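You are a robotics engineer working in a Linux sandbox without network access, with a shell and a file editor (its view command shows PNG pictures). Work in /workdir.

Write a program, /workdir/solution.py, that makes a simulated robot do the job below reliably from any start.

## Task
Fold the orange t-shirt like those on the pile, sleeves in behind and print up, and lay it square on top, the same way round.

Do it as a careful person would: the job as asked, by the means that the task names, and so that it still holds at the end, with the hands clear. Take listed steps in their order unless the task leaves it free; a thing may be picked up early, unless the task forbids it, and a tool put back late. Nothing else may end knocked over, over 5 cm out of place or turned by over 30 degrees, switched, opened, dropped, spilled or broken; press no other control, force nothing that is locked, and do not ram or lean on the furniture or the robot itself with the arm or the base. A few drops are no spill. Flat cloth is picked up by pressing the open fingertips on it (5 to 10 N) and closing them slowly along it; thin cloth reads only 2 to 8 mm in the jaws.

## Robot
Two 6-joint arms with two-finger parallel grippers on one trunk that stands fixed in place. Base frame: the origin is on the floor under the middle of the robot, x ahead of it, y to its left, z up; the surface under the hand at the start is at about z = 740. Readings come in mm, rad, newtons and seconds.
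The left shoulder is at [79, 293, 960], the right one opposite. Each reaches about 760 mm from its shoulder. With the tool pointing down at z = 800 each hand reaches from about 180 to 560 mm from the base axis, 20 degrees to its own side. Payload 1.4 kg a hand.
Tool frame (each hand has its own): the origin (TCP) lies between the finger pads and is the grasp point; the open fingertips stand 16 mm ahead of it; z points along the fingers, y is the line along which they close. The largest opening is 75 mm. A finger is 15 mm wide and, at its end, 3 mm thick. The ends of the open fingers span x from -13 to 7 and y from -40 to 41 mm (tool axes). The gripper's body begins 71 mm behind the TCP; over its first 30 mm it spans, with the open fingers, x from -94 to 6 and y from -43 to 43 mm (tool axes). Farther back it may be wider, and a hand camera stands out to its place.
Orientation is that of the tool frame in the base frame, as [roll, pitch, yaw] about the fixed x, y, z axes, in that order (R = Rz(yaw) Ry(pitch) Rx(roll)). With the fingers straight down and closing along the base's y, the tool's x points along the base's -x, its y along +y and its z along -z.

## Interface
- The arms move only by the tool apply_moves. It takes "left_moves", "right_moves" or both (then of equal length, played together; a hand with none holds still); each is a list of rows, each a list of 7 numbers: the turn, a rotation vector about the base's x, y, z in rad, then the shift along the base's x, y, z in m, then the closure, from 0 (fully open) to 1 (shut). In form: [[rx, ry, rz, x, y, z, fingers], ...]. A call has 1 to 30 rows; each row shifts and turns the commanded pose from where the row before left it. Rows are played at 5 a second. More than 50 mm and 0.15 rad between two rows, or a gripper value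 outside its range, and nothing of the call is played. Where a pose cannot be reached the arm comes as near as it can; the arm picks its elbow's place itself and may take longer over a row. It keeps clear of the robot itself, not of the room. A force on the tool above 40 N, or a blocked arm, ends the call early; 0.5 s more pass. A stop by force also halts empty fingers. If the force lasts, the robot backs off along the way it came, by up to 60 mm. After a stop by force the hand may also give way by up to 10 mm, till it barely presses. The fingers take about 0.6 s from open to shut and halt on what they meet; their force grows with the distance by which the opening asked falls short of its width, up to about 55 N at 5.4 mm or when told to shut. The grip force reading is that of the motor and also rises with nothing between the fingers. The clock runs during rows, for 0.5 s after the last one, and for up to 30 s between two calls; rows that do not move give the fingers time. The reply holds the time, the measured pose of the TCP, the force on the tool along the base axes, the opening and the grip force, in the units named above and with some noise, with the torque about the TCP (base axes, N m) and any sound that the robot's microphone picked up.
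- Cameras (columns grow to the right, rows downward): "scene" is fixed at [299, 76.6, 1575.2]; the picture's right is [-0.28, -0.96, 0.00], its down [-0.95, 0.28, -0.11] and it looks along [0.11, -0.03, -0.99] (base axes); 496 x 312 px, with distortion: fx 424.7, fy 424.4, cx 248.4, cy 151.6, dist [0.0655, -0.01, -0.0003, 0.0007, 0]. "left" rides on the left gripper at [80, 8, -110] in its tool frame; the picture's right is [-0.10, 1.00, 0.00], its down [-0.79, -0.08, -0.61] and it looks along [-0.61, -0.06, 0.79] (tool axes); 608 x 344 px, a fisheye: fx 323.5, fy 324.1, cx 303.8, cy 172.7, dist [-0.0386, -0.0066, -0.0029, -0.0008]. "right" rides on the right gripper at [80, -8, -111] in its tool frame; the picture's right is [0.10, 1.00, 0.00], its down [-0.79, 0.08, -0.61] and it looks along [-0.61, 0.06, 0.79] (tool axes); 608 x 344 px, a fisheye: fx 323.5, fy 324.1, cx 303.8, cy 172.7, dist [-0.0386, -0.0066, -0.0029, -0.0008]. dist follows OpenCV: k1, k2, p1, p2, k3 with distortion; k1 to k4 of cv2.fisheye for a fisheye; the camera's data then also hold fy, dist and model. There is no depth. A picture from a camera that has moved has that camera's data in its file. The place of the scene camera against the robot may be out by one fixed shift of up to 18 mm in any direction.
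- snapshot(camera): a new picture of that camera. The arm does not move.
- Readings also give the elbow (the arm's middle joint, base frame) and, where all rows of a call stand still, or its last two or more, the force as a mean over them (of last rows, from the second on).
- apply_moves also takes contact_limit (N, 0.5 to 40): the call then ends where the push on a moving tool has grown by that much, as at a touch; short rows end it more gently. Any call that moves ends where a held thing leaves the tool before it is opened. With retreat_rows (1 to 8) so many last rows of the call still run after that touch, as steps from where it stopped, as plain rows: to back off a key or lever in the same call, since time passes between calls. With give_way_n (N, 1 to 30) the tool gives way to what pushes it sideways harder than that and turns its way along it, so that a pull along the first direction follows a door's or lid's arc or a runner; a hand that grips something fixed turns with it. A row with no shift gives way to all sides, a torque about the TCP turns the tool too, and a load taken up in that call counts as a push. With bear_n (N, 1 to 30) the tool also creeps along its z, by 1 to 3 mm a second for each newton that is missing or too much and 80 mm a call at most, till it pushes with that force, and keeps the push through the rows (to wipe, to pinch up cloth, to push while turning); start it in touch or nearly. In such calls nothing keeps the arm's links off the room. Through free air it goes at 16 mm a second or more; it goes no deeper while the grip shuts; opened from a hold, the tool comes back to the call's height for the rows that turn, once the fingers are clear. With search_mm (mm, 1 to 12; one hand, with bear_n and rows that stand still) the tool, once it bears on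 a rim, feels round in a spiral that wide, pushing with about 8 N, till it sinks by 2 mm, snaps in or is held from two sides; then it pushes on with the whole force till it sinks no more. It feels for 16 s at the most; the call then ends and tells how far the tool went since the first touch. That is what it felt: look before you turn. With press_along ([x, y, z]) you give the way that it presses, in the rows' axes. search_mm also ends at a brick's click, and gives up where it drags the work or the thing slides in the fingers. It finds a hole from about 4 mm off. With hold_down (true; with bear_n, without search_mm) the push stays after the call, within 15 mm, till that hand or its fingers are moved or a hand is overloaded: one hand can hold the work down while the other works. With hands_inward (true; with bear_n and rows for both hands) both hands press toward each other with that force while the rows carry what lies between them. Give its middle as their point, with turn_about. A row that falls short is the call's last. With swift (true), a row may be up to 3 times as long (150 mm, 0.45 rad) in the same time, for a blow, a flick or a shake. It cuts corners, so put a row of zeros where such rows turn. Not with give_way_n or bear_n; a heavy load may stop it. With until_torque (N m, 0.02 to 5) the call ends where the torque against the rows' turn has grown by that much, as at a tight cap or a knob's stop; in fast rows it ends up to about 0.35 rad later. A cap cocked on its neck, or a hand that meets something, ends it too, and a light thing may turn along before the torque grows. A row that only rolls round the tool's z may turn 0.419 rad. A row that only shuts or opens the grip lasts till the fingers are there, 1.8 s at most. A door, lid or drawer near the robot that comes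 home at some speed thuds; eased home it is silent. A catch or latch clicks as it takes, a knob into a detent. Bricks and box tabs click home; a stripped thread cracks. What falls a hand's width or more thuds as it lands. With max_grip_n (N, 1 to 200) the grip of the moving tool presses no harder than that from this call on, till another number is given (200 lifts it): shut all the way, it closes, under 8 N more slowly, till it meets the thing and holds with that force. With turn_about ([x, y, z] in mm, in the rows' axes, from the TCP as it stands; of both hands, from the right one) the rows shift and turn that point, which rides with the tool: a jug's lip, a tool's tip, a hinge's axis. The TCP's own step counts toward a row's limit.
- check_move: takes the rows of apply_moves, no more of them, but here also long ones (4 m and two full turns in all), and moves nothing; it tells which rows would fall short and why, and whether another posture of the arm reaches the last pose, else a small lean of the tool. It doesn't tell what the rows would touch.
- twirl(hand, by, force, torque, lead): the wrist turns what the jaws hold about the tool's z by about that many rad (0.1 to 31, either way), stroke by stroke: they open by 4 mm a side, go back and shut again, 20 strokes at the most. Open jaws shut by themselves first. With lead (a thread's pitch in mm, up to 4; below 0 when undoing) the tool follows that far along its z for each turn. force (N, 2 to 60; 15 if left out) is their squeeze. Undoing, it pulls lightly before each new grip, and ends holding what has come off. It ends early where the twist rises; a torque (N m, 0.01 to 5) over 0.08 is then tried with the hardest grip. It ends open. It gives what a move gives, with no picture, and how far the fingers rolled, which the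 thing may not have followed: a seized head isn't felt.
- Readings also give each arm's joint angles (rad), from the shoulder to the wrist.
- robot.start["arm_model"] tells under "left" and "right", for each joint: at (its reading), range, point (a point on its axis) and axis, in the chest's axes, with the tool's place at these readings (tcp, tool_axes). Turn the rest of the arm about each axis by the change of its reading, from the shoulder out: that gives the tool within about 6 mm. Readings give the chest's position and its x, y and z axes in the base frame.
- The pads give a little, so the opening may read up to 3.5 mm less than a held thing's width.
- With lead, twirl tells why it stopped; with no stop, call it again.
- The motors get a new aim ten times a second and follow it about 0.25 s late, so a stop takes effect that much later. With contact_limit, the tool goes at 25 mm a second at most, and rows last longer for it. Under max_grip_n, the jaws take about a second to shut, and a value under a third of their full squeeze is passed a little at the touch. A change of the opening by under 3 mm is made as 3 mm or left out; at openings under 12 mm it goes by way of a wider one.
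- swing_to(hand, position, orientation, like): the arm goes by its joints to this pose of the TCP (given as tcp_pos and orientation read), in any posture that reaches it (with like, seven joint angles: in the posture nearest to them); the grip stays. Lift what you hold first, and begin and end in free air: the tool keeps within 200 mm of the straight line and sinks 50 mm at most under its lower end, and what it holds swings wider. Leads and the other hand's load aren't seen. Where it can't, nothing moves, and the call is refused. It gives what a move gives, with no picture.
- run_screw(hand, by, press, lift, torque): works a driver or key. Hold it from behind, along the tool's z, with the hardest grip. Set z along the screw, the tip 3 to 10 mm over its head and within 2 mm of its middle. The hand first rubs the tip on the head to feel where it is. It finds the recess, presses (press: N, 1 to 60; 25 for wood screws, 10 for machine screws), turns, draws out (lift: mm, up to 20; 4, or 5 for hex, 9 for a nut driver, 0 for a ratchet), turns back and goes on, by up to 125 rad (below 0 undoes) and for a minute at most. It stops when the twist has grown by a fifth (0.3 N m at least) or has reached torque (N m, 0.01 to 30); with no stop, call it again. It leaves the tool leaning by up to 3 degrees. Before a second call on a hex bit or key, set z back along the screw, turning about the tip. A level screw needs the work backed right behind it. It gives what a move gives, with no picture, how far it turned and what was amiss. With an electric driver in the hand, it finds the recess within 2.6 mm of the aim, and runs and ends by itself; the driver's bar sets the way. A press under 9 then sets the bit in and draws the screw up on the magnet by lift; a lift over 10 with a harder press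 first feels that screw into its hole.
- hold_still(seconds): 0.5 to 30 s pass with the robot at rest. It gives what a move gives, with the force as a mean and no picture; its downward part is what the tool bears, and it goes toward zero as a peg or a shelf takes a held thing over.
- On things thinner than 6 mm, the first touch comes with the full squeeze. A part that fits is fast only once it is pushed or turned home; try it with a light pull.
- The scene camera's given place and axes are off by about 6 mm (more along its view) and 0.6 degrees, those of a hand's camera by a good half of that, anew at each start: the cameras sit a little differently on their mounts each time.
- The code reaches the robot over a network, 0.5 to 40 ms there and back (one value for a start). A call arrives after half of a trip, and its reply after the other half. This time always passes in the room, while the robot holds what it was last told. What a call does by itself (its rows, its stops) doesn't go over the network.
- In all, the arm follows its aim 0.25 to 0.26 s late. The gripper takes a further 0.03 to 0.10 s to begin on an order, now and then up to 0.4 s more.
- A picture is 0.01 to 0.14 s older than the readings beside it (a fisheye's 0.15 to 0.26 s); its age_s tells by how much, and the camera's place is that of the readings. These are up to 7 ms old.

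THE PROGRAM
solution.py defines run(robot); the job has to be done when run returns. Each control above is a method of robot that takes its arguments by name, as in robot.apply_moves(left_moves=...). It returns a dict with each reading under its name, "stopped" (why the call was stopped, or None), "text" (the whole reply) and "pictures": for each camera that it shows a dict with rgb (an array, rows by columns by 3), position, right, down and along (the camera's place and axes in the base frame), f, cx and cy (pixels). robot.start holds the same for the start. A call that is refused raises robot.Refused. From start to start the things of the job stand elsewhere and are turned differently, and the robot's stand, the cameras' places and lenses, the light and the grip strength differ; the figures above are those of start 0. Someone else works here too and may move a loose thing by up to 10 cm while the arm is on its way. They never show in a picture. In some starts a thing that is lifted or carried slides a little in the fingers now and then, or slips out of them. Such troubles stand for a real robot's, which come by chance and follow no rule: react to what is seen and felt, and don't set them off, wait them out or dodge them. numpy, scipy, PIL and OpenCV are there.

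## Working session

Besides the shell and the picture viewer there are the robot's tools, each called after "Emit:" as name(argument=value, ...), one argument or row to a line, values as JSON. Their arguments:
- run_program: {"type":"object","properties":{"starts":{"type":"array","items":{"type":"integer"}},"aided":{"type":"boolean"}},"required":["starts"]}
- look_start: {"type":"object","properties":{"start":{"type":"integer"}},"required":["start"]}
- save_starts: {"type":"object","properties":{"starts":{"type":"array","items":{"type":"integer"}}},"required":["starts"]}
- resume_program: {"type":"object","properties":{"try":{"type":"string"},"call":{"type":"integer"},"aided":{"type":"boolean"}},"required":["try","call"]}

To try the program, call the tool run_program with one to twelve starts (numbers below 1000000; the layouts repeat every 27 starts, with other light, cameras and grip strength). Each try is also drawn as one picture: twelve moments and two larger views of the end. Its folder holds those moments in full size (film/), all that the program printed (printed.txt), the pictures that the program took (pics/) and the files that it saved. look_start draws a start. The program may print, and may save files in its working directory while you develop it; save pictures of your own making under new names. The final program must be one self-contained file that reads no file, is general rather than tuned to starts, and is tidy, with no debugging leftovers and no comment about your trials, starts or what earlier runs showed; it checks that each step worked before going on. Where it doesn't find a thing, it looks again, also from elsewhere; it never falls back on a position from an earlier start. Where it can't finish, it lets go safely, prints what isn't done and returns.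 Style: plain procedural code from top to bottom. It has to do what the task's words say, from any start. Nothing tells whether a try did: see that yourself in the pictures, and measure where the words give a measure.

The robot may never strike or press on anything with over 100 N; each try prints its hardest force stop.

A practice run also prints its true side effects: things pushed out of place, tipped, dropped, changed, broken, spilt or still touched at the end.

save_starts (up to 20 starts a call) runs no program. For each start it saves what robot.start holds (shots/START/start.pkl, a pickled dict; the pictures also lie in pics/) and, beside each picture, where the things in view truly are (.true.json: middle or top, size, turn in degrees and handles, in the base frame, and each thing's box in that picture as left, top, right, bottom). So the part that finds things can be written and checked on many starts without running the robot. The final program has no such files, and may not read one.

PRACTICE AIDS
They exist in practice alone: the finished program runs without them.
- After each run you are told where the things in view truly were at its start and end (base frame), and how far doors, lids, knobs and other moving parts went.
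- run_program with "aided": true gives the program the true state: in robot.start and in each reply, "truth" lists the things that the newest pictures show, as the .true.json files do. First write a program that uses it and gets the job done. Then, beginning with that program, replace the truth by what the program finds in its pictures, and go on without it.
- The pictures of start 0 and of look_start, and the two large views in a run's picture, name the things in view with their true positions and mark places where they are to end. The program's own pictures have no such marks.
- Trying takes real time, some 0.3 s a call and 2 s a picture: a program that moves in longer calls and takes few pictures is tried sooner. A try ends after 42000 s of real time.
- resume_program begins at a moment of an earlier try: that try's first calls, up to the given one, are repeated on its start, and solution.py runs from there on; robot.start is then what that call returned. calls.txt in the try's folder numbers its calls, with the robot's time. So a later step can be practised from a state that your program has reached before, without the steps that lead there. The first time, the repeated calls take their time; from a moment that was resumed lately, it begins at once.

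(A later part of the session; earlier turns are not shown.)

View /workdir/tmp/m.png

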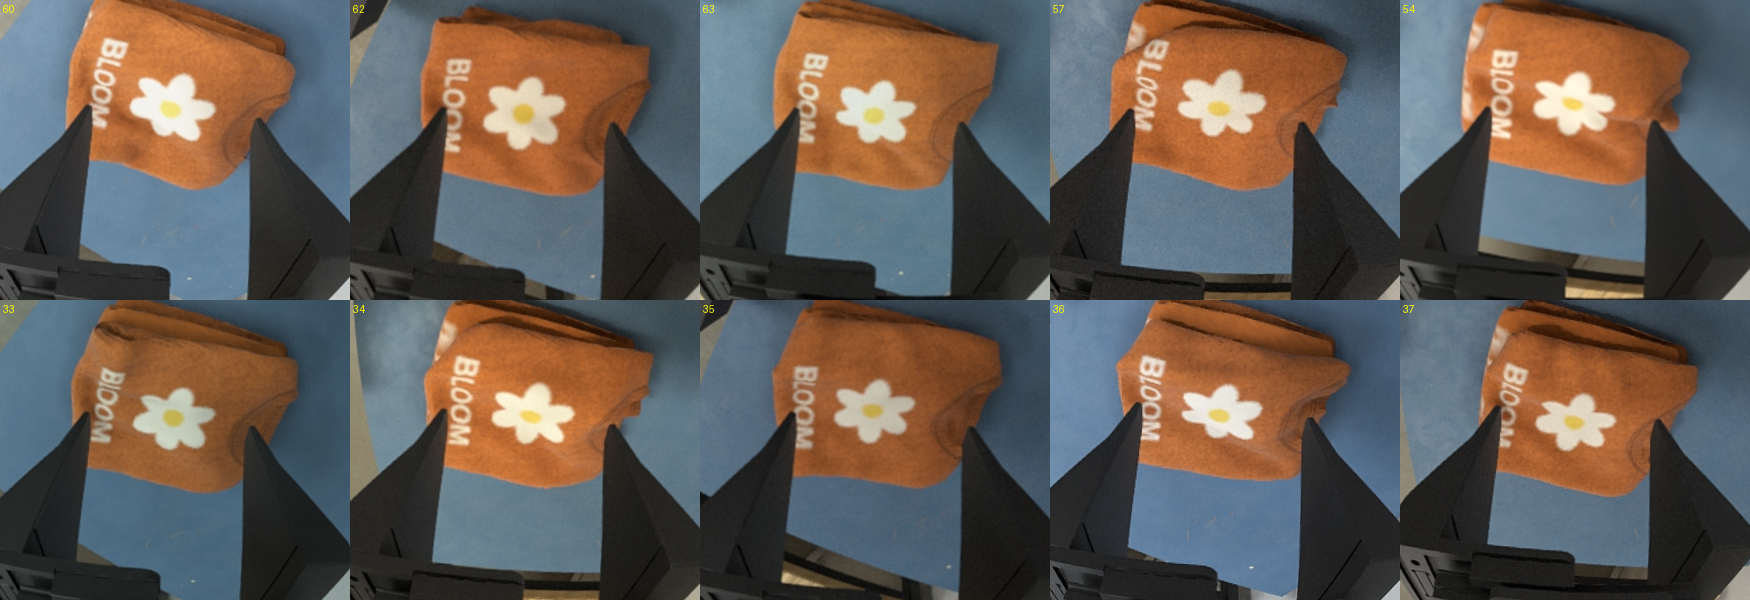

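```bash
cd /workdir/dev; wc -l *.py; cat core.py
```

```text
    13 cal1.py
    56 cal2.py
    21 cal3.py
    31 cal4.py
    21 cal5.py
    38 cal6.py
    28 cam.py
   457 core.py
    15 crop.py
    28 devhead.py
    18 devtail.py
     8 dry.py
     8 dry8.py
    11 dry9.py
    19 e1.py
    21 e2.py
    27 e3.py
    56 e4.py
    29 e5.py
    42 e6.py
   121 e7.py
   175 e8.py
   156 e9.py
     9 ends.py
    25 fake.py
    29 fit1.py
    11 fitL.py
    48 fitbody.py
    18 fitbody2.py
     9 gr.py
    78 grasp.py
    36 grasp_old.py
    22 ik.py
    22 kin.py
    59 lib0.py
    94 lib1.py
   256 main.py
    13 mont.py
     6 obs.py
    16 offl.py
    38 pile.py
    18 sheet.py
     8 stack.py
    15 steps.py
    21 t_fl.py
     7 t_len.py
    11 t_pile.py
     9 t_sc.py
    22 t_survey.py
     9 t_x.py
    11 tab.py
    10 tedge.py
    17 tips.py
    45 vis.py
    18 zoom.py
  2409 total
import cv2
import numpy as np
from scipy import ndimage
from scipy.interpolate import BPoly
from scipy.optimize import least_squares
from scipy.spatial.transform import Rotation

SIDE = {'left': 1, 'right': -1}
HAND = {1: 'left', -1: 'right'}
UP = np.array([0., 0., 1.])
TIP = np.array([-3., 0., 16.])      # middle of the fingertips in the tool frame
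TABLE = 740.
PILE_TOP = TABLE + 42
LENGTH, WIDTH = 229., 189.          # of a folded shirt
FLOWER = 83.                        # from a folded shirt's fold edge to the middle of its flower
SIDE_FOLD = 99.                     # from the shirt's middle to the line about which a side is turned in
HEM_FOLD = 372.                     # how far along the shirt its hem is carried
BITE = 16.                          # how far in from its fold edge the fingers hold the packet
DRAWBAR = 125.                      # from the fingers to the point about which the towed packet turns
TOW_HEIGHT = TABLE + 130
TOW_LEAN = 22.
TOLERANCE = 25.

# Heights of the foot and of the top of the cloth's edge.
FLAT, STRIP, PACKET, PILE = TABLE + np.array([(3, 3), (5, 12), (7, 23), (8, 32)])

# Outlines of an open and of a folded shirt, as (along toward the collar, across from the middle).
HALF_SHIRT = np.array([(0, 167), (257, 167), (247, 205), (341, 257), (397, 167), (439, 72), (453, 55), (439, 22)], float)
HALF_FOLDED = np.array([(3, 45), (14, 82), (50, 88), (207, 91), (224, 48), (214, 14)], float)
SHIRT, FOLDED = (np.vstack([half * [1, -1], half[::-1]]) for half in (HALF_SHIRT, HALF_FOLDED))

# Expected size of the errors: camera shift and turn, then for an arm its six joint offsets and its shift.
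SPREAD = {'scene': np.array([12, 12, 15, .6, .6, .6]),
          'left': np.array([2, 2, 2, .5, .4, .4, .6, .5, .8, 3, 2, 3, 20, 6, 6])}
SPREAD['right'] = SPREAD['left']

state = {}


class Trouble(Exception):
    """A step cannot be finished."""


# ---------------------------------------------------------------- geometry

def turn(axis, degrees):
    return cv2.Rodrigues(np.radians(degrees) * np.asarray(axis, float))[0]


def heading(degrees):
    return np.array([np.cos(np.radians(degrees)), np.sin(np.radians(degrees)), 0.])


def bearing(vector):
    return np.degrees(np.arctan2(vector[1], vector[0]))


def lean(axes, tilt, toward):
    """Tilt a tool so that its fingers point toward the given bearing."""
    return turn(heading(toward - 90), tilt) @ axes


def tool(yaw=0., tilt=0., toward=0.):
    """Tool axes with the fingers down and the camera on the side opposite to yaw."""
    return lean(turn(UP, yaw) @ np.diag([-1., 1., -1.]), tilt, toward)


def place(frame, along, across, z=TABLE):
    """The point with these coordinates in a frame (x, y, yaw) on the table."""
    return np.array([frame[0], frame[1], z]) + along * heading(frame[2]) + across * heading(frame[2] + 90)


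def within(frame, points):
    """The (along, across) coordinates of points in a frame."""
    return (np.asarray(points)[..., :2] - frame[:2]) @ turn(UP, frame[2])[:2, :2]


def box(length, width):
    return np.array([(0, -.5), (1, -.5), (1, .5), (0, .5)]) * [length, width]


def wrapped(degrees):
    return (degrees + 180) % 360 - 180


# ---------------------------------------------------------------- the arms

def arm_base(hand):
    return np.array([60., 300. * SIDE[hand], 960.])


def joints(hand, tip, axes):
    """A point on each joint's axis, and the axes, for a tool pose as the motors read it."""
    wrist = tip - axes @ (TIP + [44, 0, 166.3])
    base = arm_base(hand)
    out = heading(bearing(wrist - base))
    across = np.cross(UP, out)
    link = axes[:, 2] - across * (axes[:, 2] @ across)
    link /= np.linalg.norm(link)
    shoulder, forearm_end = base + 20 * out, wrist - 74 * link
    span = np.linalg.norm(forearm_end - shoulder)
    line = (forearm_end - shoulder) / span
    part = (264 ** 2 - 252.2 ** 2 + span ** 2) / (2 * span)
    elbow = shoulder + part * line + np.sqrt(max(264 ** 2 - part ** 2, 0)) * np.cross(line, across)
    return (np.array([base, shoulder, elbow, forearm_end, wrist, wrist]),
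            np.array([UP, across, across, across, np.cross(link, across), axes[:, 2]]))


def arm_error(posture, error):
    """The turn and shift that take what the motors read to where it truly is."""
    rotation, shift = np.eye(3), error[12:15]
    for point, axis, offset in zip(*posture, error[6:12]):
        step = turn(axis, offset)
        rotation, shift = rotation @ step, shift + rotation @ (point - step @ point)
    return rotation, shift


def read_pose(hand):
    axes = Rotation.from_euler('xyz', state['reading'][hand + '_orientation']).as_matrix()
    return np.array(state['reading'][hand + '_tcp_pos']) + axes @ TIP, axes


def pose(hand):
    """Where the fingertips truly are."""
    tip, axes = read_pose(hand)
    rotation, shift = arm_error(joints(hand, tip, axes), state['error'][hand])
    return rotation @ tip + shift, rotation @ axes


def as_read(hand, tip, axes):
    """What the motors must read for the fingertips to be truly at this pose."""
    read = tip, axes
    for _ in range(2):
        rotation, shift = arm_error(joints(hand, *read), state['error'][hand])
        read = rotation.T @ (tip - shift), rotation.T @ axes
    return read


def in_reach(hand, tip, axes):
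    points, _ = joints(hand, *as_read(hand, tip, axes))
    wrist_bend = (points[3] - points[2]) @ (points[4] - points[3]) / (252.2 * 74)
    return np.linalg.norm(points[3] - points[1]) < 494 and wrist_bend > -.14


def reaching(hand, tip, axes, toward=None):
    """The pose with the tool leaned just far enough to be in reach: first toward a bearing, then along the arm."""
    outward = bearing(tip - arm_base(hand))
    for tilt in range(80):
        first = 0 if toward is None else min(tilt, 32)
        leaned = lean(lean(axes, first, toward or 0), tilt - first, outward)
        if in_reach(hand, tip, leaned):
            return tip, leaned
    return tip, lean(axes, 60, outward)


def free_yaw(hand, tip, yaw, limit=103):
    """The nearest yaw that the wrist's last joint allows at a place."""
    arm = bearing(tip - arm_base(hand))
    return arm + np.clip(yaw - arm, -limit, limit)


def move(ways, step=40., rows=1, **options):
    """Take each hand through its list of (tip, axes, opening); None keeps a value."""
    at = {hand: (*pose(hand), state['opening'][hand]) for hand in ways}
    paths = {hand: [(*read_pose(hand), None)] for hand in ways}
    for goals in zip(*ways.values()):
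        ends = {hand: tuple(old if new is None else new for old, new in zip(at[hand], goal))
                for hand, goal in zip(ways, goals)}
        turns = {hand: Rotation.from_matrix(ends[hand][1] @ at[hand][1].T).as_rotvec() for hand in ways}
        count = int(np.ceil(max([rows] + [np.linalg.norm(ends[hand][0] - at[hand][0]) / step for hand in ways]
                                + [np.linalg.norm(t) / .125 for t in turns.values()])))
        for hand, (tip, axes, opening) in at.items():
            for k in np.arange(1, count + 1) / count:
                read = as_read(hand, tip + k * (ends[hand][0] - tip), cv2.Rodrigues(k * turns[hand])[0] @ axes)
                paths[hand].append((*read, opening + k * (ends[hand][2] - opening)))
        at = ends
    moves = {hand: [np.r_[Rotation.from_matrix(b[1] @ a[1].T).as_rotvec(),
                          (b[0] - b[1] @ TIP - a[0] + a[1] @ TIP) / 1000, np.clip(1 - b[2] / 75, 0, 1)].tolist()
                    for a, b in zip(path, path[1:])] for hand, path in paths.items()}
    for first in range(0, max(map(len, moves.values())), 30):
        part = {hand: rows_of[first:first + 30] for hand, rows_of in moves.items()}
        state['reading'] = state['robot'].apply_moves(**{hand + '_moves': r for hand, r in part.items()}, **options)
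        trace(at, part)  #DEV
        for hand, rows_of in part.items():
            state['opening'][hand] = 75 * (1 - rows_of[-1][6])
        if state['reading']['stopped'] and 'bear_n' not in options:
            raise Trouble(f"a move was stopped ({state['reading']['stopped']})")


def go(goals, **options):
    move({hand: [goal] for hand, goal in goals.items()}, **options)


def rest():
    state['reading'] = state['robot'].hold_still(seconds=.5)
    state['n'] += 1  #DEV


def park(hands=tuple(SIDE)):
    """Lift the hands and take them to their own sides, out of the scene camera's view."""
    ways = {}
    for hand in hands:
        tip, axes = pose(hand)
        above = np.array([max(tip[0], 280), tip[1], max(tip[2], 870)])
        ways[hand] = [(*reaching(hand, above, axes), None),
                      (np.array([280., 440. * SIDE[hand], 930.]), tool(20 * SIDE[hand]), 75)]
    move(ways, step=44)


def let_go():
    """Open the fingers where they are and take the hands away."""
    for _ in range(3):
        try:
            go({hand: (None, None, max(state['opening'][hand], 30)) for hand in SIDE}, rows=3)
            return park()
        except Trouble as trouble:
            print('While letting go:', trouble)


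# ---------------------------------------------------------------- seeing

def colours(rgb):
    """The smoothed picture and its masks of orange cloth and of blue table."""
    image = cv2.GaussianBlur(rgb.astype(np.float32), (0, 0), .7) + 4
    red, green, blue = image.transpose(2, 0, 1)
    return image, (red > 1.3 * green) & (red > 1.6 * blue) & (red > 45), (blue > 1.2 * red) & (blue > 30)


def cloth_edges(rgb):
    """Pixels where cloth meets table, to a fraction of a pixel, and the directions out of the cloth."""
    image, cloth, table = colours(rgb)
    cloth = cv2.morphologyEx(cloth.astype(np.uint8), cv2.MORPH_OPEN, np.ones((3, 3), np.uint8))
    contours = cv2.findContours(cloth, cv2.RETR_EXTERNAL, cv2.CHAIN_APPROX_NONE)[0]
    pixels = np.vstack([c[::3, 0] for c in contours if len(c) > 40] + [np.zeros((0, 2), int)])
    slope = np.gradient(cv2.GaussianBlur(cloth.astype(np.float32), (0, 0), 2))
    outward = -np.stack(slope[::-1], -1)[pixels[:, 1], pixels[:, 0]]
    outward /= np.linalg.norm(outward, axis=1, keepdims=True) + 1e-9
    steps = np.arange(-4, 5.1, .5)
    probes = (pixels[:, None] + steps[:, None] * outward[:, None]).transpose(2, 0, 1)[::-1]
    on_cloth, on_table, redness = (ndimage.map_coordinates(layer.astype(np.float32), probes, order=1)
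                                   for layer in (cloth, table, image[..., 0] - image[..., 2]))
    clean = (on_cloth[:, :3].min(1) > .5) & (on_table[:, -3:].min(1) > .5)
    inside, outside = redness[:, :3].mean(1, keepdims=True), redness[:, -3:].mean(1, keepdims=True)
    depth = np.clip((redness - outside) / np.maximum(inside - outside, 1), 0, 1).sum(1, keepdims=True)
    return (pixels + (steps[0] - .25 + depth / 2) * outward)[clean], outward[clean]


def rays(picture, pixels):
    """The directions of pixels in the camera's own axes."""
    if not len(pixels):
        return np.zeros((0, 3))
    matrix = np.array([[picture['f'], 0, picture['cx']], [0, picture['fy'], picture['cy']], [0, 0, 1.]])
    undistort = cv2.fisheye.undistortPoints if picture['model'] == 'fisheye' else cv2.undistortPoints
    flat = undistort(np.asarray(pixels, float).reshape(-1, 1, 2), matrix, np.array(picture['dist'], float))
    return np.c_[flat[:, 0], np.ones(len(flat))]


def look(camera):
    """Take a picture and note its cloth edges and the arm's posture."""
    reply = state['robot'].snapshot(camera=camera)
    state['n'] += 1; state['truth'] = reply.get('truth')  #DEV
    view = dict(reply['pictures'][camera], camera=camera)
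    view['axes'] = np.array([view['right'], view['down'], view['along']]).T
    pixels, outward = cloth_edges(view['rgb'])
    view['edge'], view['next'] = rays(view, pixels), rays(view, pixels + outward[:, ::-1] * [-1, 1])
    if camera in SIDE:
        view['posture'] = joints(camera, *read_pose(camera))
    return view


def camera_pose(view, errors=None):
    error = (errors or state['error'])[view['camera']]
    position, axes = view['position'] + view['axes'] @ error[:3], view['axes'] @ turn(error[3:6], 1)
    if view['camera'] in SIDE:
        rotation, shift = arm_error(view['posture'], error)
        position, axes = rotation @ position + shift, rotation @ axes
    return position, axes


def on_level(camera, directions, z):
    """Where a camera's rays meet the level plane at height z."""
    position, axes = camera
    directions = directions @ axes.T
    return position[:2] + directions[:, :2] * (z - position[2]) / np.minimum(directions[:, 2:], -.05)


def edge_heights(view, levels):
    """The height of each edge point: an edge that faces the camera shows its foot, any other its top."""
    camera = camera_pose(view)
    points, beside = (on_level(camera, view[name], levels[0]) for name in ('edge', 'next'))
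    tangent, sight = beside - points, points - camera[0][:2]
    return np.where(tangent[:, :1] * sight[:, 1:] > tangent[:, 1:] * sight[:, :1], levels[1], levels[0])


def edge_points(view, frame, levels):
    """A view's cloth edges and their outward normals in a frame, and how far each point can be trusted."""
    camera, z = camera_pose(view), edge_heights(view, levels)
    points, beside = (within(frame, on_level(camera, view[name], z)) for name in ('edge', 'next'))
    normals = (beside - points)[:, ::-1] * [-1, 1] / (np.linalg.norm(beside - points, axis=1, keepdims=True) + 1e-9)
    distance = np.hypot(np.linalg.norm(points - within(frame, camera[0]), axis=1), camera[0][2] - z[:, 0])
    trust = np.full(len(points), .7) if view['camera'] == 'scene' else (distance < 520) * 250 / np.maximum(distance, 200)
    return points, normals, trust


def seen_edges(views, frame, levels):
    """The trusted edge points of several views in a frame, and their normals."""
    points, normals, trust = map(np.concatenate, zip(*(edge_points(view, frame, levels) for view in views)))
    return points[trust > 0], normals[trust > 0]


def edge_offset(views, point, outward, levels, window=30):
    """How far beyond a point, along the bearing outward, the cloth's edge is seen; None where there is none."""
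    points, normals = seen_edges(views, np.r_[point[:2], outward], levels)
    near = (abs(points[:, 0]) < 35) & (abs(points[:, 1]) < window) & (normals[:, 0] > .75)
    if near.sum() < 4:
        return None
    points, normals = points[near], normals[near]
    return np.median(points[:, 0] + points[:, 1] * np.median(normals[:, 1] / normals[:, 0]))


def top_view(view, corner, shape, cell, z):
    """The picture redrawn as seen from straight above: rows along x, columns along y, black where unseen."""
    position, axes = camera_pose(view)
    grid = np.stack([*(np.indices(shape) * cell + np.reshape(corner, (2, 1, 1))), np.full(shape, z)], -1)
    local = ((grid - position) @ axes).reshape(-1, 1, 3)
    ahead = local[..., 2] > .45 * np.linalg.norm(local, axis=2)
    matrix = np.array([[view['f'], 0, view['cx']], [0, view['fy'], view['cy']], [0, 0, 1.]])
    project = cv2.fisheye.projectPoints if view['model'] == 'fisheye' else cv2.projectPoints
    pixels = project(local, np.zeros(3), np.zeros(3), matrix, np.array(view['dist'], float))[0]
    pixels = np.where(ahead[..., None], pixels, -9).reshape(*shape, 2).astype(np.float32)
    return cv2.remap(view['rgb'], pixels, None, cv2.INTER_LINEAR)


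def match_outline(views, outline, guess, levels, reach=140, spin=32):
    """The frame near a guess in which an outline covers most cloth and least table."""
    middle, cell = (outline.min(0) + outline.max(0)) / 2, 5.
    radius = int(np.linalg.norm(outline - middle, axis=1).max() / cell) + 7
    size = radius + int(reach / cell)
    corner = place(guess, *middle)[:2] - size * cell
    votes = np.zeros((2 * size + 1,) * 2, np.float32)
    for view in views:
        _, cloth, table = colours(top_view(view, corner, votes.shape, cell, np.mean(levels)))
        votes += cloth.astype(np.float32) - table
    best_score, best = 0, None
    for yaw in guess[2] + np.arange(-spin, spin + 1, 4):
        polygon = np.round((outline - middle) @ turn(UP, -yaw)[:2, :2] / cell + radius).astype(np.int32)
        mask = cv2.fillPoly(np.zeros((2 * radius + 1,) * 2, np.uint8), [polygon[:, ::-1]], 1)
        rim = cv2.dilate(mask, np.ones((11, 11), np.uint8)) - mask
        scores = cv2.matchTemplate(np.sign(votes), mask.astype(np.float32) - rim, cv2.TM_CCORR)
        _, score, _, (column, row) = cv2.minMaxLoc(scores)
        if score > max(best_score, .3 * mask.sum()):
            best_score, best = score, np.r_[corner + (np.array([row, column]) + radius) * cell, yaw]
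    if best is None:
        raise Trouble('the shirt was not found')
    return np.r_[place(best, *-middle)[:2], best[2]]


def nearest_sides(points, normals, outline):
    """For each edge point the nearest side of an outline that faces its way: distance, a point on it, its normal."""
    sides = np.roll(outline, -1, 0) - outline
    facing = np.c_[sides[:, 1], -sides[:, 0]] / np.linalg.norm(sides, axis=1, keepdims=True)
    offsets = points[:, None] - outline
    share = np.clip((offsets * sides).sum(2) / (sides * sides).sum(1), 0, 1)
    gaps = np.linalg.norm(offsets - share[..., None] * sides, axis=2) + 1000 * (normals @ facing.T < .8)
    nearest = gaps.argmin(1)
    return gaps.min(1), outline[nearest], facing[nearest]


def fit_outline(views, outline, frame, levels, calibrate=(), gates=(25, 12, 8)):
    """Refine an outline's frame, and the errors of the named cameras, on the edges seen.

    Also gives the share of the edge points near the outline that lie on it."""
    cuts = np.cumsum([3] + [len(SPREAD[name]) for name in calibrate])
    for gate in np.repeat(gates, 2):
        pairs, all_gaps = [], []
        for view in views:
            points, normals, trust = edge_points(view, frame, levels)
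            gaps, anchors, facing = nearest_sides(points, normals, outline)
            weight = trust * (gaps < gate) / np.hypot(1, 4 * gaps / gate)
            pairs.append((view, edge_heights(view, levels), anchors, facing, weight))
            all_gaps.append(gaps[trust > 0])

        def misfit(x):
            errors = dict(state['error'], **dict(zip(calibrate, np.split(x, cuts)[1:])))
            terms = [5 * errors[name] / SPREAD[name] for name in calibrate] + [.02 * (x[:3] - frame)]
            for view, z, anchors, facing, weight in pairs:
                points = within(x[:3], on_level(camera_pose(view, errors), view['edge'], z))
                terms.append(weight * ((points - anchors) * facing).sum(1))
            return np.concatenate(terms)

        x = least_squares(misfit, np.concatenate([frame] + [state['error'][name] for name in calibrate]), max_nfev=4).x
        frame = x[:3]
        state['error'].update(zip(calibrate, np.split(x, cuts)[1:]))
    gaps = np.concatenate(all_gaps)
    return frame, (gaps < 6).sum() / max((gaps < 40).sum(), 40)


def measure(views, frame, length, width, levels):
    """The frame, length and width of the folded cloth near a frame."""
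    frame = match_outline(views, box(length, width), frame, levels)
    for gates in ((50, 35), (25,)):
        frame = fit_outline(views, box(length, width), frame, levels, gates=gates)[0]
        middles = (length, 0), (length / 2, width / 2), (0, 0), (length / 2, -width / 2)
        far, left, near, right = (edge_offset(views, place(frame, *middle), frame[2] + 90 * k, levels, 70) or 0
                                  for k, middle in enumerate(middles))
        frame = np.r_[place(frame, -near, (left - right) / 2)[:2], frame[2]]
        length, width = length + far + near, width + left + right
    log('MEASURE', frame, round(length), round(width))  #DEV
    return frame, length, width


def find_print(view, near, z):
    """The frame of the folded shirt that lies print up nearest to a point, from its flower and lettering; or None."""
    corner, cell = near[:2] - 400, 2.5
    image, cloth, table = colours(top_view(view, corner, (320, 320), cell, z))
    if not cloth.any():
        return None
    light = ~cloth & ~table & (image[..., 1] > 1.25 * np.median(image[cloth][:, 1]))
    holes, count = ndimage.label(ndimage.binary_fill_holes(cloth) & ~cloth)
    flowers = [corner + cell * np.argwhere(holes == k).mean(0) for k in range(1, count + 1)
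               if 2500 < light[holes == k].sum() * cell ** 2 < 9000]
    if not flowers:
        return None
    flower = min(flowers, key=lambda point: np.linalg.norm(point - near[:2]))
    letters = corner + cell * np.argwhere(light & ndimage.binary_dilation(cloth, iterations=3)) - flower
    letters = letters[abs(np.linalg.norm(letters, axis=1) - 82) < 24]
    yaw = bearing(-letters.mean(0)) if len(letters) > 30 else 0.
    return np.r_[flower - FLOWER * heading(yaw)[:2], yaw]


def look_at(hand, target, yaw, distance=400.):
    """Look down at a point with a hand's camera, from as near the given yaw as the arm allows."""
    toward = bearing(target - arm_base(hand))
    for swerve, tilt in ((swerve, tilt) for swerve in range(0, 130, 12) for tilt in range(0, 55, 3)):
        axes = lean(tool(free_yaw(hand, target, yaw + SIDE[hand] * swerve)), tilt, toward)
        tip = target + axes @ (np.array([-83, 0, 126.]) - distance * np.array([-.51, 0, .86]))
        if in_reach(hand, tip, axes) and tip[0] > 240:
            break
    go({hand: (tip, axes, 75)}, step=44)
    rest()
    return look(hand)


def look_over(frame, along):
    """Views of a place on the shirt, by the nearer hand's camera and, with the hand away, by the scene camera."""
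    target = place(frame, along, 0)
    hand = 'left' if target[1] > -40 else 'right'
    view = look_at(hand, target, frame[2] - 90 * SIDE[hand])
    park([hand])
    return [view, look('scene')]


def check_unmoved(before):
    """Make sure that the cloth lies where an earlier picture of the scene camera shows it."""
    (_, cloth, table), (_, cloth_now, table_now) = colours(before['rgb']), colours(look('scene')['rgb'])
    if min(ndimage.binary_erosion(change).sum() for change in (cloth & table_now, table & cloth_now)) > 40:
        raise Trouble('the cloth has been moved')
```

```bash
cd /workdir/dev; cat grasp.py main.py
```

```text
# ---------------------------------------------------------------- handling cloth

def holds(hand):
    return state['opening'][hand] < 1 and state['reading'][hand + '_opening'] > .8


def scoop(grasps, levels, inset, scene, opening=45.):
    """Take cloth by an edge or a corner, given as hand: (point, the edges' outward bearings, tool axes).

    The inner finger pins the cloth while the outer one slides in from the bare table and stands the edge up.
    Gives the points on the edge as they were last seen, and where the fingertips closed."""
    points = {hand: point for hand, (point, _, _) in grasps.items()}
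    outward = {hand: heading(np.mean(edges)) for hand, (_, edges, _) in grasps.items()}
    hands, tools = list(grasps), {}
    for hand, (point, edges, axes) in grasps.items():
        along_edge = np.cross(UP, outward[hand])
        along_edge *= np.sign(along_edge @ (point - arm_base(hand)))
        for tip in (point - outward[hand] * inset, point + outward[hand] * (opening / 2 - inset) + UP * 20):
            axes = reaching(hand, tip, axes, bearing(along_edge))[1]
        tools[hand] = axes

    def above(height):
        return {hand: (points[hand] + outward[hand] * (opening / 2 - inset) + UP * height, tools[hand], opening)
                for hand in hands}

    thickness = (levels[1] - levels[0]) / 2
    go({hand: (*reaching(hand, tip, axes), opening) for hand, (tip, axes, _) in above(85 + thickness).items()}, step=44)
    for repeat in range(3):
        go(above(50 + thickness))
        go(above(34 + thickness))
        if not repeat:
            check_unmoved(scene)
        for hand in hands:
            view = look(hand)
            for edge in grasps[hand][1]:
                log('   offset', hand, edge_offset([view], points[hand], edge, levels))  #DEV
                points[hand] = points[hand] + heading(edge) * (edge_offset([view], points[hand], edge, levels) or 0)
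        go(above(12))
        press = dict(bear_n=6, press_along=[0, 0, -1], rows=5)
        go({hand: (None, None, None) for hand in hands}, **press)
        go({hand: (pose(hand)[0] - outward[hand] * (opening / 2 - 1), None, 0) for hand in hands}, **press)
        for hand in hands: look(hand); log('   held', hand, round((points[hand] - pose(hand)[0]) @ outward[hand]), state['reading'][hand + '_opening'])  #DEV
        hands = [hand for hand in hands if not holds(hand)]
        if not hands:
            tips = {hand: pose(hand)[0] for hand in grasps}
            go({hand: (tip + UP * 26, None, 0) for hand, tip in tips.items()})
            return points, tips
        go({hand: (pose(hand)[0] + UP * 40, None, 20) for hand in hands})
        inset += 4
    raise Trouble('the cloth could not be picked up')


def arc(start, end, top, count=12):
    """Points from start to end that climb to the height top and come down gently, so that cloth lies out flat."""
    shares = np.linspace(0, 1, count + 1)[1:]
    span = np.linalg.norm((end - start)[:2])
    points = start + shares[:, None] * (end - start)
    points[:, 2] = np.minimum(top, np.minimum(start[2] + span * shares, end[2] + .6 * span * (1 - shares)))
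    return points


def carry(ways, toward=None, opening=0, rows=1):
    """Take each hand through its list of (tip, axes), leaned as its reach demands; shut fingers must keep their hold."""
    move({hand: [(*reaching(hand, tip, axes, toward), opening) for tip, axes in way] for hand, way in ways.items()},
         step=44, rows=rows)
    if not opening and not all(map(holds, ways)):
        raise Trouble('the cloth slipped out of the fingers')


def lay_down(ways, onward, sweep, toward=None):
    """Carry cloth to the end of its way and open the fingers as they slide on, which strokes the held edge flat."""
    for part in (slice(-2), slice(-2, None)):
        carry({hand: way[part] for hand, way in ways.items()}, toward)
    for hand in ways: look(hand)  #DEV
    for steps in ([14 * onward, sweep * onward], [(sweep - 5) * onward + 75 * UP]):
        carry({hand: [(way[-1][0] + step, way[-1][1]) for step in steps] for hand, way in ways.items()}, toward, 28, 2)


# ---------------------------------------------------------------- finding the shirt and the pile

def survey():
    """Find the open shirt and, from its outline in several views, the errors of the arms and cameras."""
    state['error'] = {name: np.zeros(len(spread)) for name, spread in SPREAD.items()}
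    views = [look(hand) for hand in SIDE]
    park()
    views.append(look('scene'))
    shirt = match_outline(views, SHIRT, np.array([260., 0, 0]), FLAT, reach=400, spin=180)
    shirt = fit_outline(views[-1:], SHIRT, shirt, FLAT, ['scene'], (30, 15, 8))[0]
    log('coarse', shirt)  #DEV
    for along, across, z, yaw in (60, 210, 900, 15), (230, 180, 890, -80), (300, 280, 815, 0), (50, 190, 815, 75):
        goals = {}
        for hand, side in SIDE.items():
            tip = place(shirt, along, side * across, z)
            tip[0] = max(tip[0], 290)
            goals[hand] = (*reaching(hand, tip, tool(free_yaw(hand, tip, shirt[2] + side * yaw, 100))), 75)
        go(goals, step=44)
        rest()
        views += [look(hand) for hand in SIDE]
    state['shirt'], share = fit_outline(views, SHIRT, shirt, FLAT, list(SPREAD), (60, 30, 15, 8))
    log('survey', state['shirt'], share, state['error'])  #DEV
    park()
    if share < .8:
        raise Trouble('the views of the shirt do not agree')


def find_pile(hand):
    """The frame of the pile's top shirt, with its origin in the middle of the fold edge."""
    side = SIDE[hand]
    stations = [np.array([x, y * s, PILE_TOP]) for s in (side, -side)
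                for x, y in ((400, 430), (300, 330), (300, 560), (540, 450))]
    for station in stations:
        hand = HAND[np.sign(station[1])]
        pile, fits = find_print(look_at(hand, station, 0), station, PILE_TOP), []
        while pile is not None and len(fits) < 3:
            middle = place(pile, 100, 0, PILE_TOP)
            view = look_at(hand, middle, pile[2])
            pile = find_print(view, middle, PILE_TOP)
            if pile is not None:
                pile, share = fit_outline([view], FOLDED, pile, PILE)
                log('pile', pile, share)  #DEV
                fits.append((share, pile))
                if share > .9:
                    break
        share, pile = max(fits, key=lambda fit: fit[0], default=(0, None))
        if share > .5:
            return pile
        park([hand])
    raise Trouble('the pile was not found')


# ---------------------------------------------------------------- folding

def sticking_out(view, shirt, side):
    """The (along, across) of the edge points on one side of the shirt that lie well beyond its fold line."""
    points = seen_edges([view], shirt, STRIP)[0] * [1, side]
    limit = np.interp(points[:, 0], [-20, 0, 220, 247, 341, 453, 473], [0, 185, 185, 225, 280, 100, 0])
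    return points[(points[:, 1] > SIDE_FOLD + 35) & (points[:, 1] < limit)]


def fold_side(side):
    """Turn one side of the shirt, with its sleeve, in over the back."""
    hand, done = HAND[side], state['folded']
    scene = look('scene')
    outline = np.clip(SHIRT, [0, -WIDTH / 2 if -1 in done else -np.inf], [np.inf, WIDTH / 2 if 1 in done else np.inf])
    shirt = match_outline([scene], outline, state['shirt'], FLAT)
    shirt = state['shirt'] = fit_outline([scene], SHIRT, shirt, FLAT)[0]
    log('refit', shirt)  #DEV
    along, across = state.get(('flap', side), (324, 248))
    inward = shirt[2] - 90 * side
    grasp = place(shirt, along, side * across), [inward + 180], tool(shirt[2], 5, inward)
    start = scoop({hand: grasp}, FLAT, 20, scene)[1][hand]
    along, across = within(shirt, start)
    end = place(shirt, along, 2 * side * SIDE_FOLD - across, start[2] + 24 + 5 * len(done))
    way = [(tip, tool(shirt[2])) for tip in arc(start + UP * 24, end, start[2] + 65)]
    try:
        lay_down({hand: way}, heading(inward), 45, shirt[2])
    except Trouble as trouble:
        print('While folding a side:', trouble)
        let_go()
    park([hand])
    scene = look('scene')
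    plan_picture('step%d' % (len(done) + 1), [scene]); log(truth())  #DEV
    points = sticking_out(scene, shirt, side)
    if len(points) > 10:
        along = np.clip(points[points[:, 1].argmax(), 0], 30, 324)
        state['flap', side] = along, points[np.argsort(abs(points[:, 0] - along))[:6], 1].max()
        raise Trouble('a side of the shirt still sticks out')
    done.append(side)


def fold_half():
    """Take the hem by both corners, draw the shirt within reach and lay the hem up to the collar."""
    views = look_over(state['shirt'], 220)
    plan_picture('strip', views)  #DEV
    strip, length, width = measure(views, state['shirt'], 440, WIDTH, STRIP)
    state['shirt'] = strip
    keep('sides', frame=strip)  #DEV
    if length < 380:
        raise Trouble('the shirt does not lie flat')
    grasps = {}
    for hand, side in SIDE.items():
        corner, edges = place(strip, 0, side * width / 2), [strip[2] + 180 * side, strip[2] + 90 * side]
        for edge, other in edges, edges[::-1]:
            corner = corner + heading(edge) * (edge_offset(views, corner - 28 * heading(other), edge, STRIP) or 0)
        yaw = free_yaw(hand, corner, strip[2] + 45 * side)
        grasps[hand] = corner, edges, lean(tool(yaw, 6, yaw - 90 * side), 24, yaw + 180)
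    corners, tips = scoop(grasps, STRIP, 28, views[-1])

    forward = heading(strip[2])
    hem = within(strip, list(corners.values()))[:, 0].mean()
    (left_along, left_across), (right_along, right_across) = within(strip, [tips['left'], tips['right']])
    pull = max(0, (min(tip[0] for tip in tips.values()) - 235) / forward[0])
    reach = 2 * hem + HEM_FOLD - (left_along + right_along) / 2 - pull
    log('hem', hem, left_along, left_across, right_along, right_across, 'pull', pull)  #DEV
    starts, ways = {}, {}
    for hand, side in SIDE.items():
        start, axes = starts[hand] = tips[hand] - pull * forward + UP * 14, pose(hand)[1]
        end = place(strip, reach, side * (left_across - right_across) / 2, tips[hand][2] + 34)
        last = tool(free_yaw(hand, end, strip[2] + 80 * side), 22, strip[2] - 90 * side)
        spin = Rotation.from_matrix(last @ axes.T).as_rotvec()
        path = arc(start, end, tips[hand][2] + 130, 14)
        ways[hand] = [(tip, cv2.Rodrigues(spin * (k + 1) / len(path))[0] @ axes) for k, tip in enumerate(path)]
    carry({hand: [start] for hand, start in starts.items()})
    state['shirt'] = np.r_[place(strip, hem - pull, 0)[:2], strip[2]]
    try:
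        lay_down(ways, forward, 38)
    except Trouble:
        back = {hand: [(tip, axes) for tip in arc(pose(hand)[0], start, start[2] + 90)]
                for hand, (start, axes) in starts.items() if holds(hand)}
        if back:
            lay_down(back, -forward, 20)
        raise
    park()
    state['shirt'] = np.r_[place(state['shirt'], 215, 0)[:2], strip[2]]


# ---------------------------------------------------------------- bringing the shirt to the pile

def trail(path, direction):
    """The directions that a towed packet takes along the hand's path, as a trailer does."""
    pivot, directions = path[0] - DRAWBAR * heading(direction), [direction]
    for a, b in zip(path, path[1:]):
        for point in np.linspace(a, b, 6)[1:]:
            direction += wrapped(bearing(point - pivot) - direction)
            pivot = point - DRAWBAR * heading(direction)
        directions.append(direction)
    return np.array(directions)


def towing(hand, path, directions, slant):
    """The hand's poses as it draws the packet by its fold edge, leaning outward as it does at the arm's full reach."""
    yaws = [free_yaw(hand, tip, direction - (90 + slant) * SIDE[hand], 112) for tip, direction in zip(path, directions)]
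    return [(tip, tool(yaw, TOW_LEAN, yaw)) for tip, yaw in zip(path, yaws)]


def roll_over(hand, start, packet, length, slant):
    """Draw the packet back to make room, then lead its fold edge low over its collar, which turns the print up."""
    side = SIDE[hand]
    back = np.array([255., -side * min(170 - side * start[1], 215), start[2] + 12])
    path = np.linspace(start + UP * 12, back, 7)
    directions = trail(path, packet[2] + 180) - 180
    carry({hand: towing(hand, path, directions, slant)[1:]})
    look(hand)  #DEV
    run = np.linspace(0, 2 * length - 30, 15)[1:]
    path = back + run[:, None] * heading(directions[-1])
    path[:, 2] = np.interp(run, [0, 80, 240, run[-1]], [back[2], TABLE + 88, TABLE + 88, TOW_HEIGHT])
    state.update(shirt=np.r_[path[-1, :2], directions[-1] + 180], print_up=True)
    carry({hand: towing(hand, path, [directions[-1]] * len(path), slant)})
    look(hand); look('scene')  #DEV
    return directions[-1]


def way_round(hand, start, direction, pile):
    """The hand's path and the packet's directions round the pile's collar end, and then straight along its top.

    The packet's middle is led along a curve that leaves it square to the pile before it climbs the edge."""
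    inward = -SIDE[hand]
    middle = start * [1, 1, 0] + TABLE * UP - DRAWBAR * heading(direction)
    aside = inward * within(pile, middle)[1]
    path, directions = np.array([middle + DRAWBAR * heading(direction)]), [direction]
    for room in range(200, 100, -5) if aside > 40 else []:
        turning = place(pile, LENGTH + room, 0)
        marks = np.array([middle, middle + heading(direction) * .35 * np.linalg.norm(turning - middle),
                          place(pile, LENGTH + room + 10, inward * min(130, aside / 2)), turning,
                          place(pile, LENGTH + room - 70, 0)])
        curve, shares = BPoly(marks[:, None], [0, 1]), np.linspace(0, 1, 200)
        directions = bearing(curve(shares, 1).T)
        path = curve(shares) + DRAWBAR * np.array([heading(d) for d in directions])
        if np.linalg.norm((path - arm_base(hand))[100:, :2], axis=1).max() < 745 - room / 2:
            break
    log('round', direction, 'room', room)  #DEV
    path = np.vstack([path, place(pile, BITE, 0)])
    directions = np.unwrap(np.r_[direction, directions, pile[2] + 180], period=360)[1:]
    run = np.r_[0, np.cumsum(np.linalg.norm(np.diff(path, axis=0), axis=1))]
    even = np.linspace(0, run[-1], max(4, int(run[-1] / 30)))
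    heights = np.minimum(TOW_HEIGHT, PILE_TOP + 22 + .55 * (run[-1] - even))
    return np.c_[np.interp(even, run, path[:, 0]), np.interp(even, run, path[:, 1]), heights], np.interp(even, run, directions)


def take_to_pile():
    """Take the packet by its fold edge, turn it over, and tow it onto the pile from the collar end."""
    if not state['print_up']:
        state['pile'] = find_pile('right')
    pile = state['pile']
    hand = 'right' if pile[1] < state['shirt'][1] else 'left'
    side = SIDE[hand]
    wrist_turn = side * (pile[2] + 90 * side - bearing(np.r_[pile[:2], 0] - arm_base(hand)))
    slant = np.clip(wrist_turn - 110, 0, 25)
    park()
    views = look_over(state['shirt'], LENGTH / 2)
    plan_picture('packet', views, corner=place(state['shirt'], 115, 0)[:2] - 200, shape=(400, 400), z=752); log(truth())  #DEV
    packet, length, width = measure(views, state['shirt'], LENGTH, WIDTH, PACKET)
    keep('half', frame=packet, pile=pile, length=length, width=width); log('slant', slant)  #DEV
    if abs(length - LENGTH) > 2 * TOLERANCE or abs(width - WIDTH) > 2 * TOLERANCE:
        raise Trouble('the folded shirt is not the right size')
    state['shirt'] = packet
    inward = packet[2] - side * slant
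    axes = lean(tool(inward - 90 * side, TOW_LEAN, inward - 90 * side), 11, inward)
    grasp = place(packet, 0, side * BITE * np.tan(np.radians(slant))), [inward + 180], axes
    start = scoop({hand: grasp}, PACKET, 20, views[-1], 40)[1][hand]
    direction = roll_over(hand, start, packet, length, slant)
    watch(pile)  #DEV
    path, directions = way_round(hand, pose(hand)[0], direction, np.r_[place(pile, -3, -7 * side)[:2], pile[2]])
    way = towing(hand, path, directions, slant)[1:]
    for part in (way[:-12], way[-12:-9], way[-9:-6]): carry({hand: part}); look('left'); look(hand)  #DEV
    way = way[-6:]  #DEV
    lay_down({hand: way}, -heading(pile[2]), 35)
    final(pile)  #DEV
    park()


def run(robot):
    state.update(robot=robot, reading=robot.start, folded=[], print_up=False,
                 opening={hand: robot.start[hand + '_opening'] for hand in SIDE})
    variants(robot)  #DEV
    steps = [('finding the shirt', survey), ('folding in the right side', lambda: fold_side(-1)),
             ('folding in the left side', lambda: fold_side(1)), ('folding the shirt in half', fold_half),
             ('laying the shirt on the pile', take_to_pile)]
    for number, (name, step) in enumerate(steps):
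        for _ in range(3):
            try:
                log('STEP', name)  #DEV
                step()
                break
            except (Trouble, robot.Refused) as trouble:
                print(f'Trouble in {name}: {trouble}')
                log('TROUBLE', trouble)  #DEV
                let_go()
        else:
            print('Not done:', ', '.join(name for name, _ in steps[number:]))
            return
    print('The shirt lies folded on the pile.')
```

```bash
cd /workdir/dev; cat devhead.py devtail.py mk.sh res.sh dry.py
```

```text
import time, pickle, os, sys
import numpy as np
np.set_printoptions(precision=1, suppress=True, linewidth=200)
CENTRES={0:(529,-1),1:(456,-15),2:(508,68),3:(475,-42),4:(440,63),5:(528,-52),6:(473,43),7:(524,19),8:(449,44),9:(486,3),10:(513,11),11:(453,130),12:(496,42),13:(438,-129)}
def log(*a):
    with open('log.txt','a') as f: print(*a,file=f)
def trace(at,part):
    r=state['reading']; state['n']+=1
    nm=[sys._getframe(k).f_code.co_name for k in (2,3,4)]; nm=[x for x in nm if x not in ('go','carry')][0]
    out=f" c{state['n']} {nm} t={r['clock']:.0f}/{time.time()-state['t0']:.0f}"
    for h in part:
        p,R=pose(h); q,Q,w=at[h]
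        out+=f" |{h[0]} {np.round(p).astype(int)} e={np.round(p-q).astype(int)} re={np.degrees(Rotation.from_matrix(R@Q.T).magnitude()):.0f} tilt={np.degrees(np.arccos(min(1,-R[2,2]))):.0f} op={r[h+'_opening']}"
    log(out)
    for l in r['text'].split('\n'):
        if 'joints allow' not in l and 'so far' not in l and (':' not in l[:45] or 'reach' in l or 'stop' in l or 'sound' in l): log('   !!',l.replace('out of reach, approached as far as the arm can','OOR')[:200])
def truth(name='orange t-shirt'):
    t=[x for x in (state.get('truth') or []) if x['name']==name]
    return max(t,key=lambda x:x['centre'][2]) if t else None
def layout(robot):
    T=[x for x in robot.start['truth'] if x['name']=='orange t-shirt'][0]
    return min(CENTRES,key=lambda k:np.hypot(*(np.array(CENTRES[k])-T['centre'][:2])))
def plan_picture(name,views,corner=(130,-380),shape=(640,760),cell=1.,z=743):
    ims=[top_view(v,corner,shape,cell,z)[::-1,::-1] for v in views]
    cv2.imwrite(name+'.png',np.hstack(ims)[...,::-1])
def keep(name,**kw):
    pickle.dump(dict(error=state['error'],opening=state['opening'],n=state['n'],**kw),open(name+'.pkl','wb'))
    log('KEEP',name,'call',state['n'])


def variants(robot):
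    global TOW_HEIGHT, TOW_LEAN
    state.update(n=0, t0=time.time()); st=layout(robot)
    h,TOW_LEAN={0:(105,22),3:(105,22),13:(105,22),1:(135,22),11:(135,22),12:(135,22),4:(135,0),7:(135,0),10:(135,0),6:(105,0),8:(105,0),9:(105,0)}[st]; TOW_HEIGHT=TABLE+h; log('LAYOUT',st,'H',h,'LEAN',TOW_LEAN)
def watch(pile):
    p=np.array([420,330,930.]); b=bearing(place(pile,130,0)-p)
    go({'left':(p,tool(b+15,33,b),75)},step=44)
def final(pile,name='final'):
    look('left'); v=look_at('right',place(pile,105,0,800),pile[2]); T=truth(); P=truth('folded orange t-shirt'); log(T)
    c=place(pile,115,0)[:2]; t=top_view(v,c-200,(400,400),1,800); t=cv2.warpAffine(t,cv2.getRotationMatrix2D((200,200),-pile[2],1),(400,400))
    cv2.rectangle(t,(200-95,200-115),(200+94,200+114),(0,255,0),1); cv2.imwrite(name+'.png',t[30:370,40:360][::-1,::-1,::-1])
    seen=pile
    if P:
        tp=np.r_[place(np.r_[P['centre'][:2],P['yaw']+90],-114.5,0)[:2],P['yaw']+90]; log('PILE now in seen frame',within(pile,tp[:2]).round(),round(tp[2]-pile[2],1),P['centre'][2]); pile=tp
    if T: log('RESULT corners',within(pile,np.array(T['corners'])).round().astype(int).tolist(),'own',within(pile,np.array(T['own_corners'])).round().astype(int).tolist(),'neck',within(pile,np.array(T['neck'])).round(),'top',T['top_z'])
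    look_at('right',place(seen,105,0,800),seen[2]-80,330)
cd /workdir/dev; cat devhead.py "$@" > ../solution.py; python3 -m py_compile ../solution.py
r=$1; shift; for s in "$@"; do f=../runs/${r}_start$s/log.txt; echo $s $(grep -h 'LAYOUT' $f | cut -c8-) '|' $(grep -h MEASURE $f | sed 's/.*\]//') '|' $(grep -h '^round' $f | awk '{print $4}') $(grep -h 'PILE now' $f | cut -c23- | sed 's/771.0//') $(grep -h RESULT $f | sed 's/own.*neck/neck/;s/RESULT corners//;s/, /,/g'); done
from fake import *
open('log.txt','w')
for st in map(int,sys.argv[1:]):
    R=Fake(st); R.Refused=KeyError; d=pickle.load(open(f'/workdir/runs/009_start{st}/survey.pkl','rb')); frame=d['frame']; S.log('=====',st)
    pile=pickle.load(open(f'/workdir/runs/011_start{st}/half.pkl','rb'))['pile']
    S.layout=lambda r:st; S.match_outline=lambda v,o,g,*a,**k:frame if k.get('spin') else g
    fo=S.fit_outline; S.fit_outline=lambda v,o,f,*a,**k:(f,1.); S.find_pile=lambda h:pile
    S.run(R)
```

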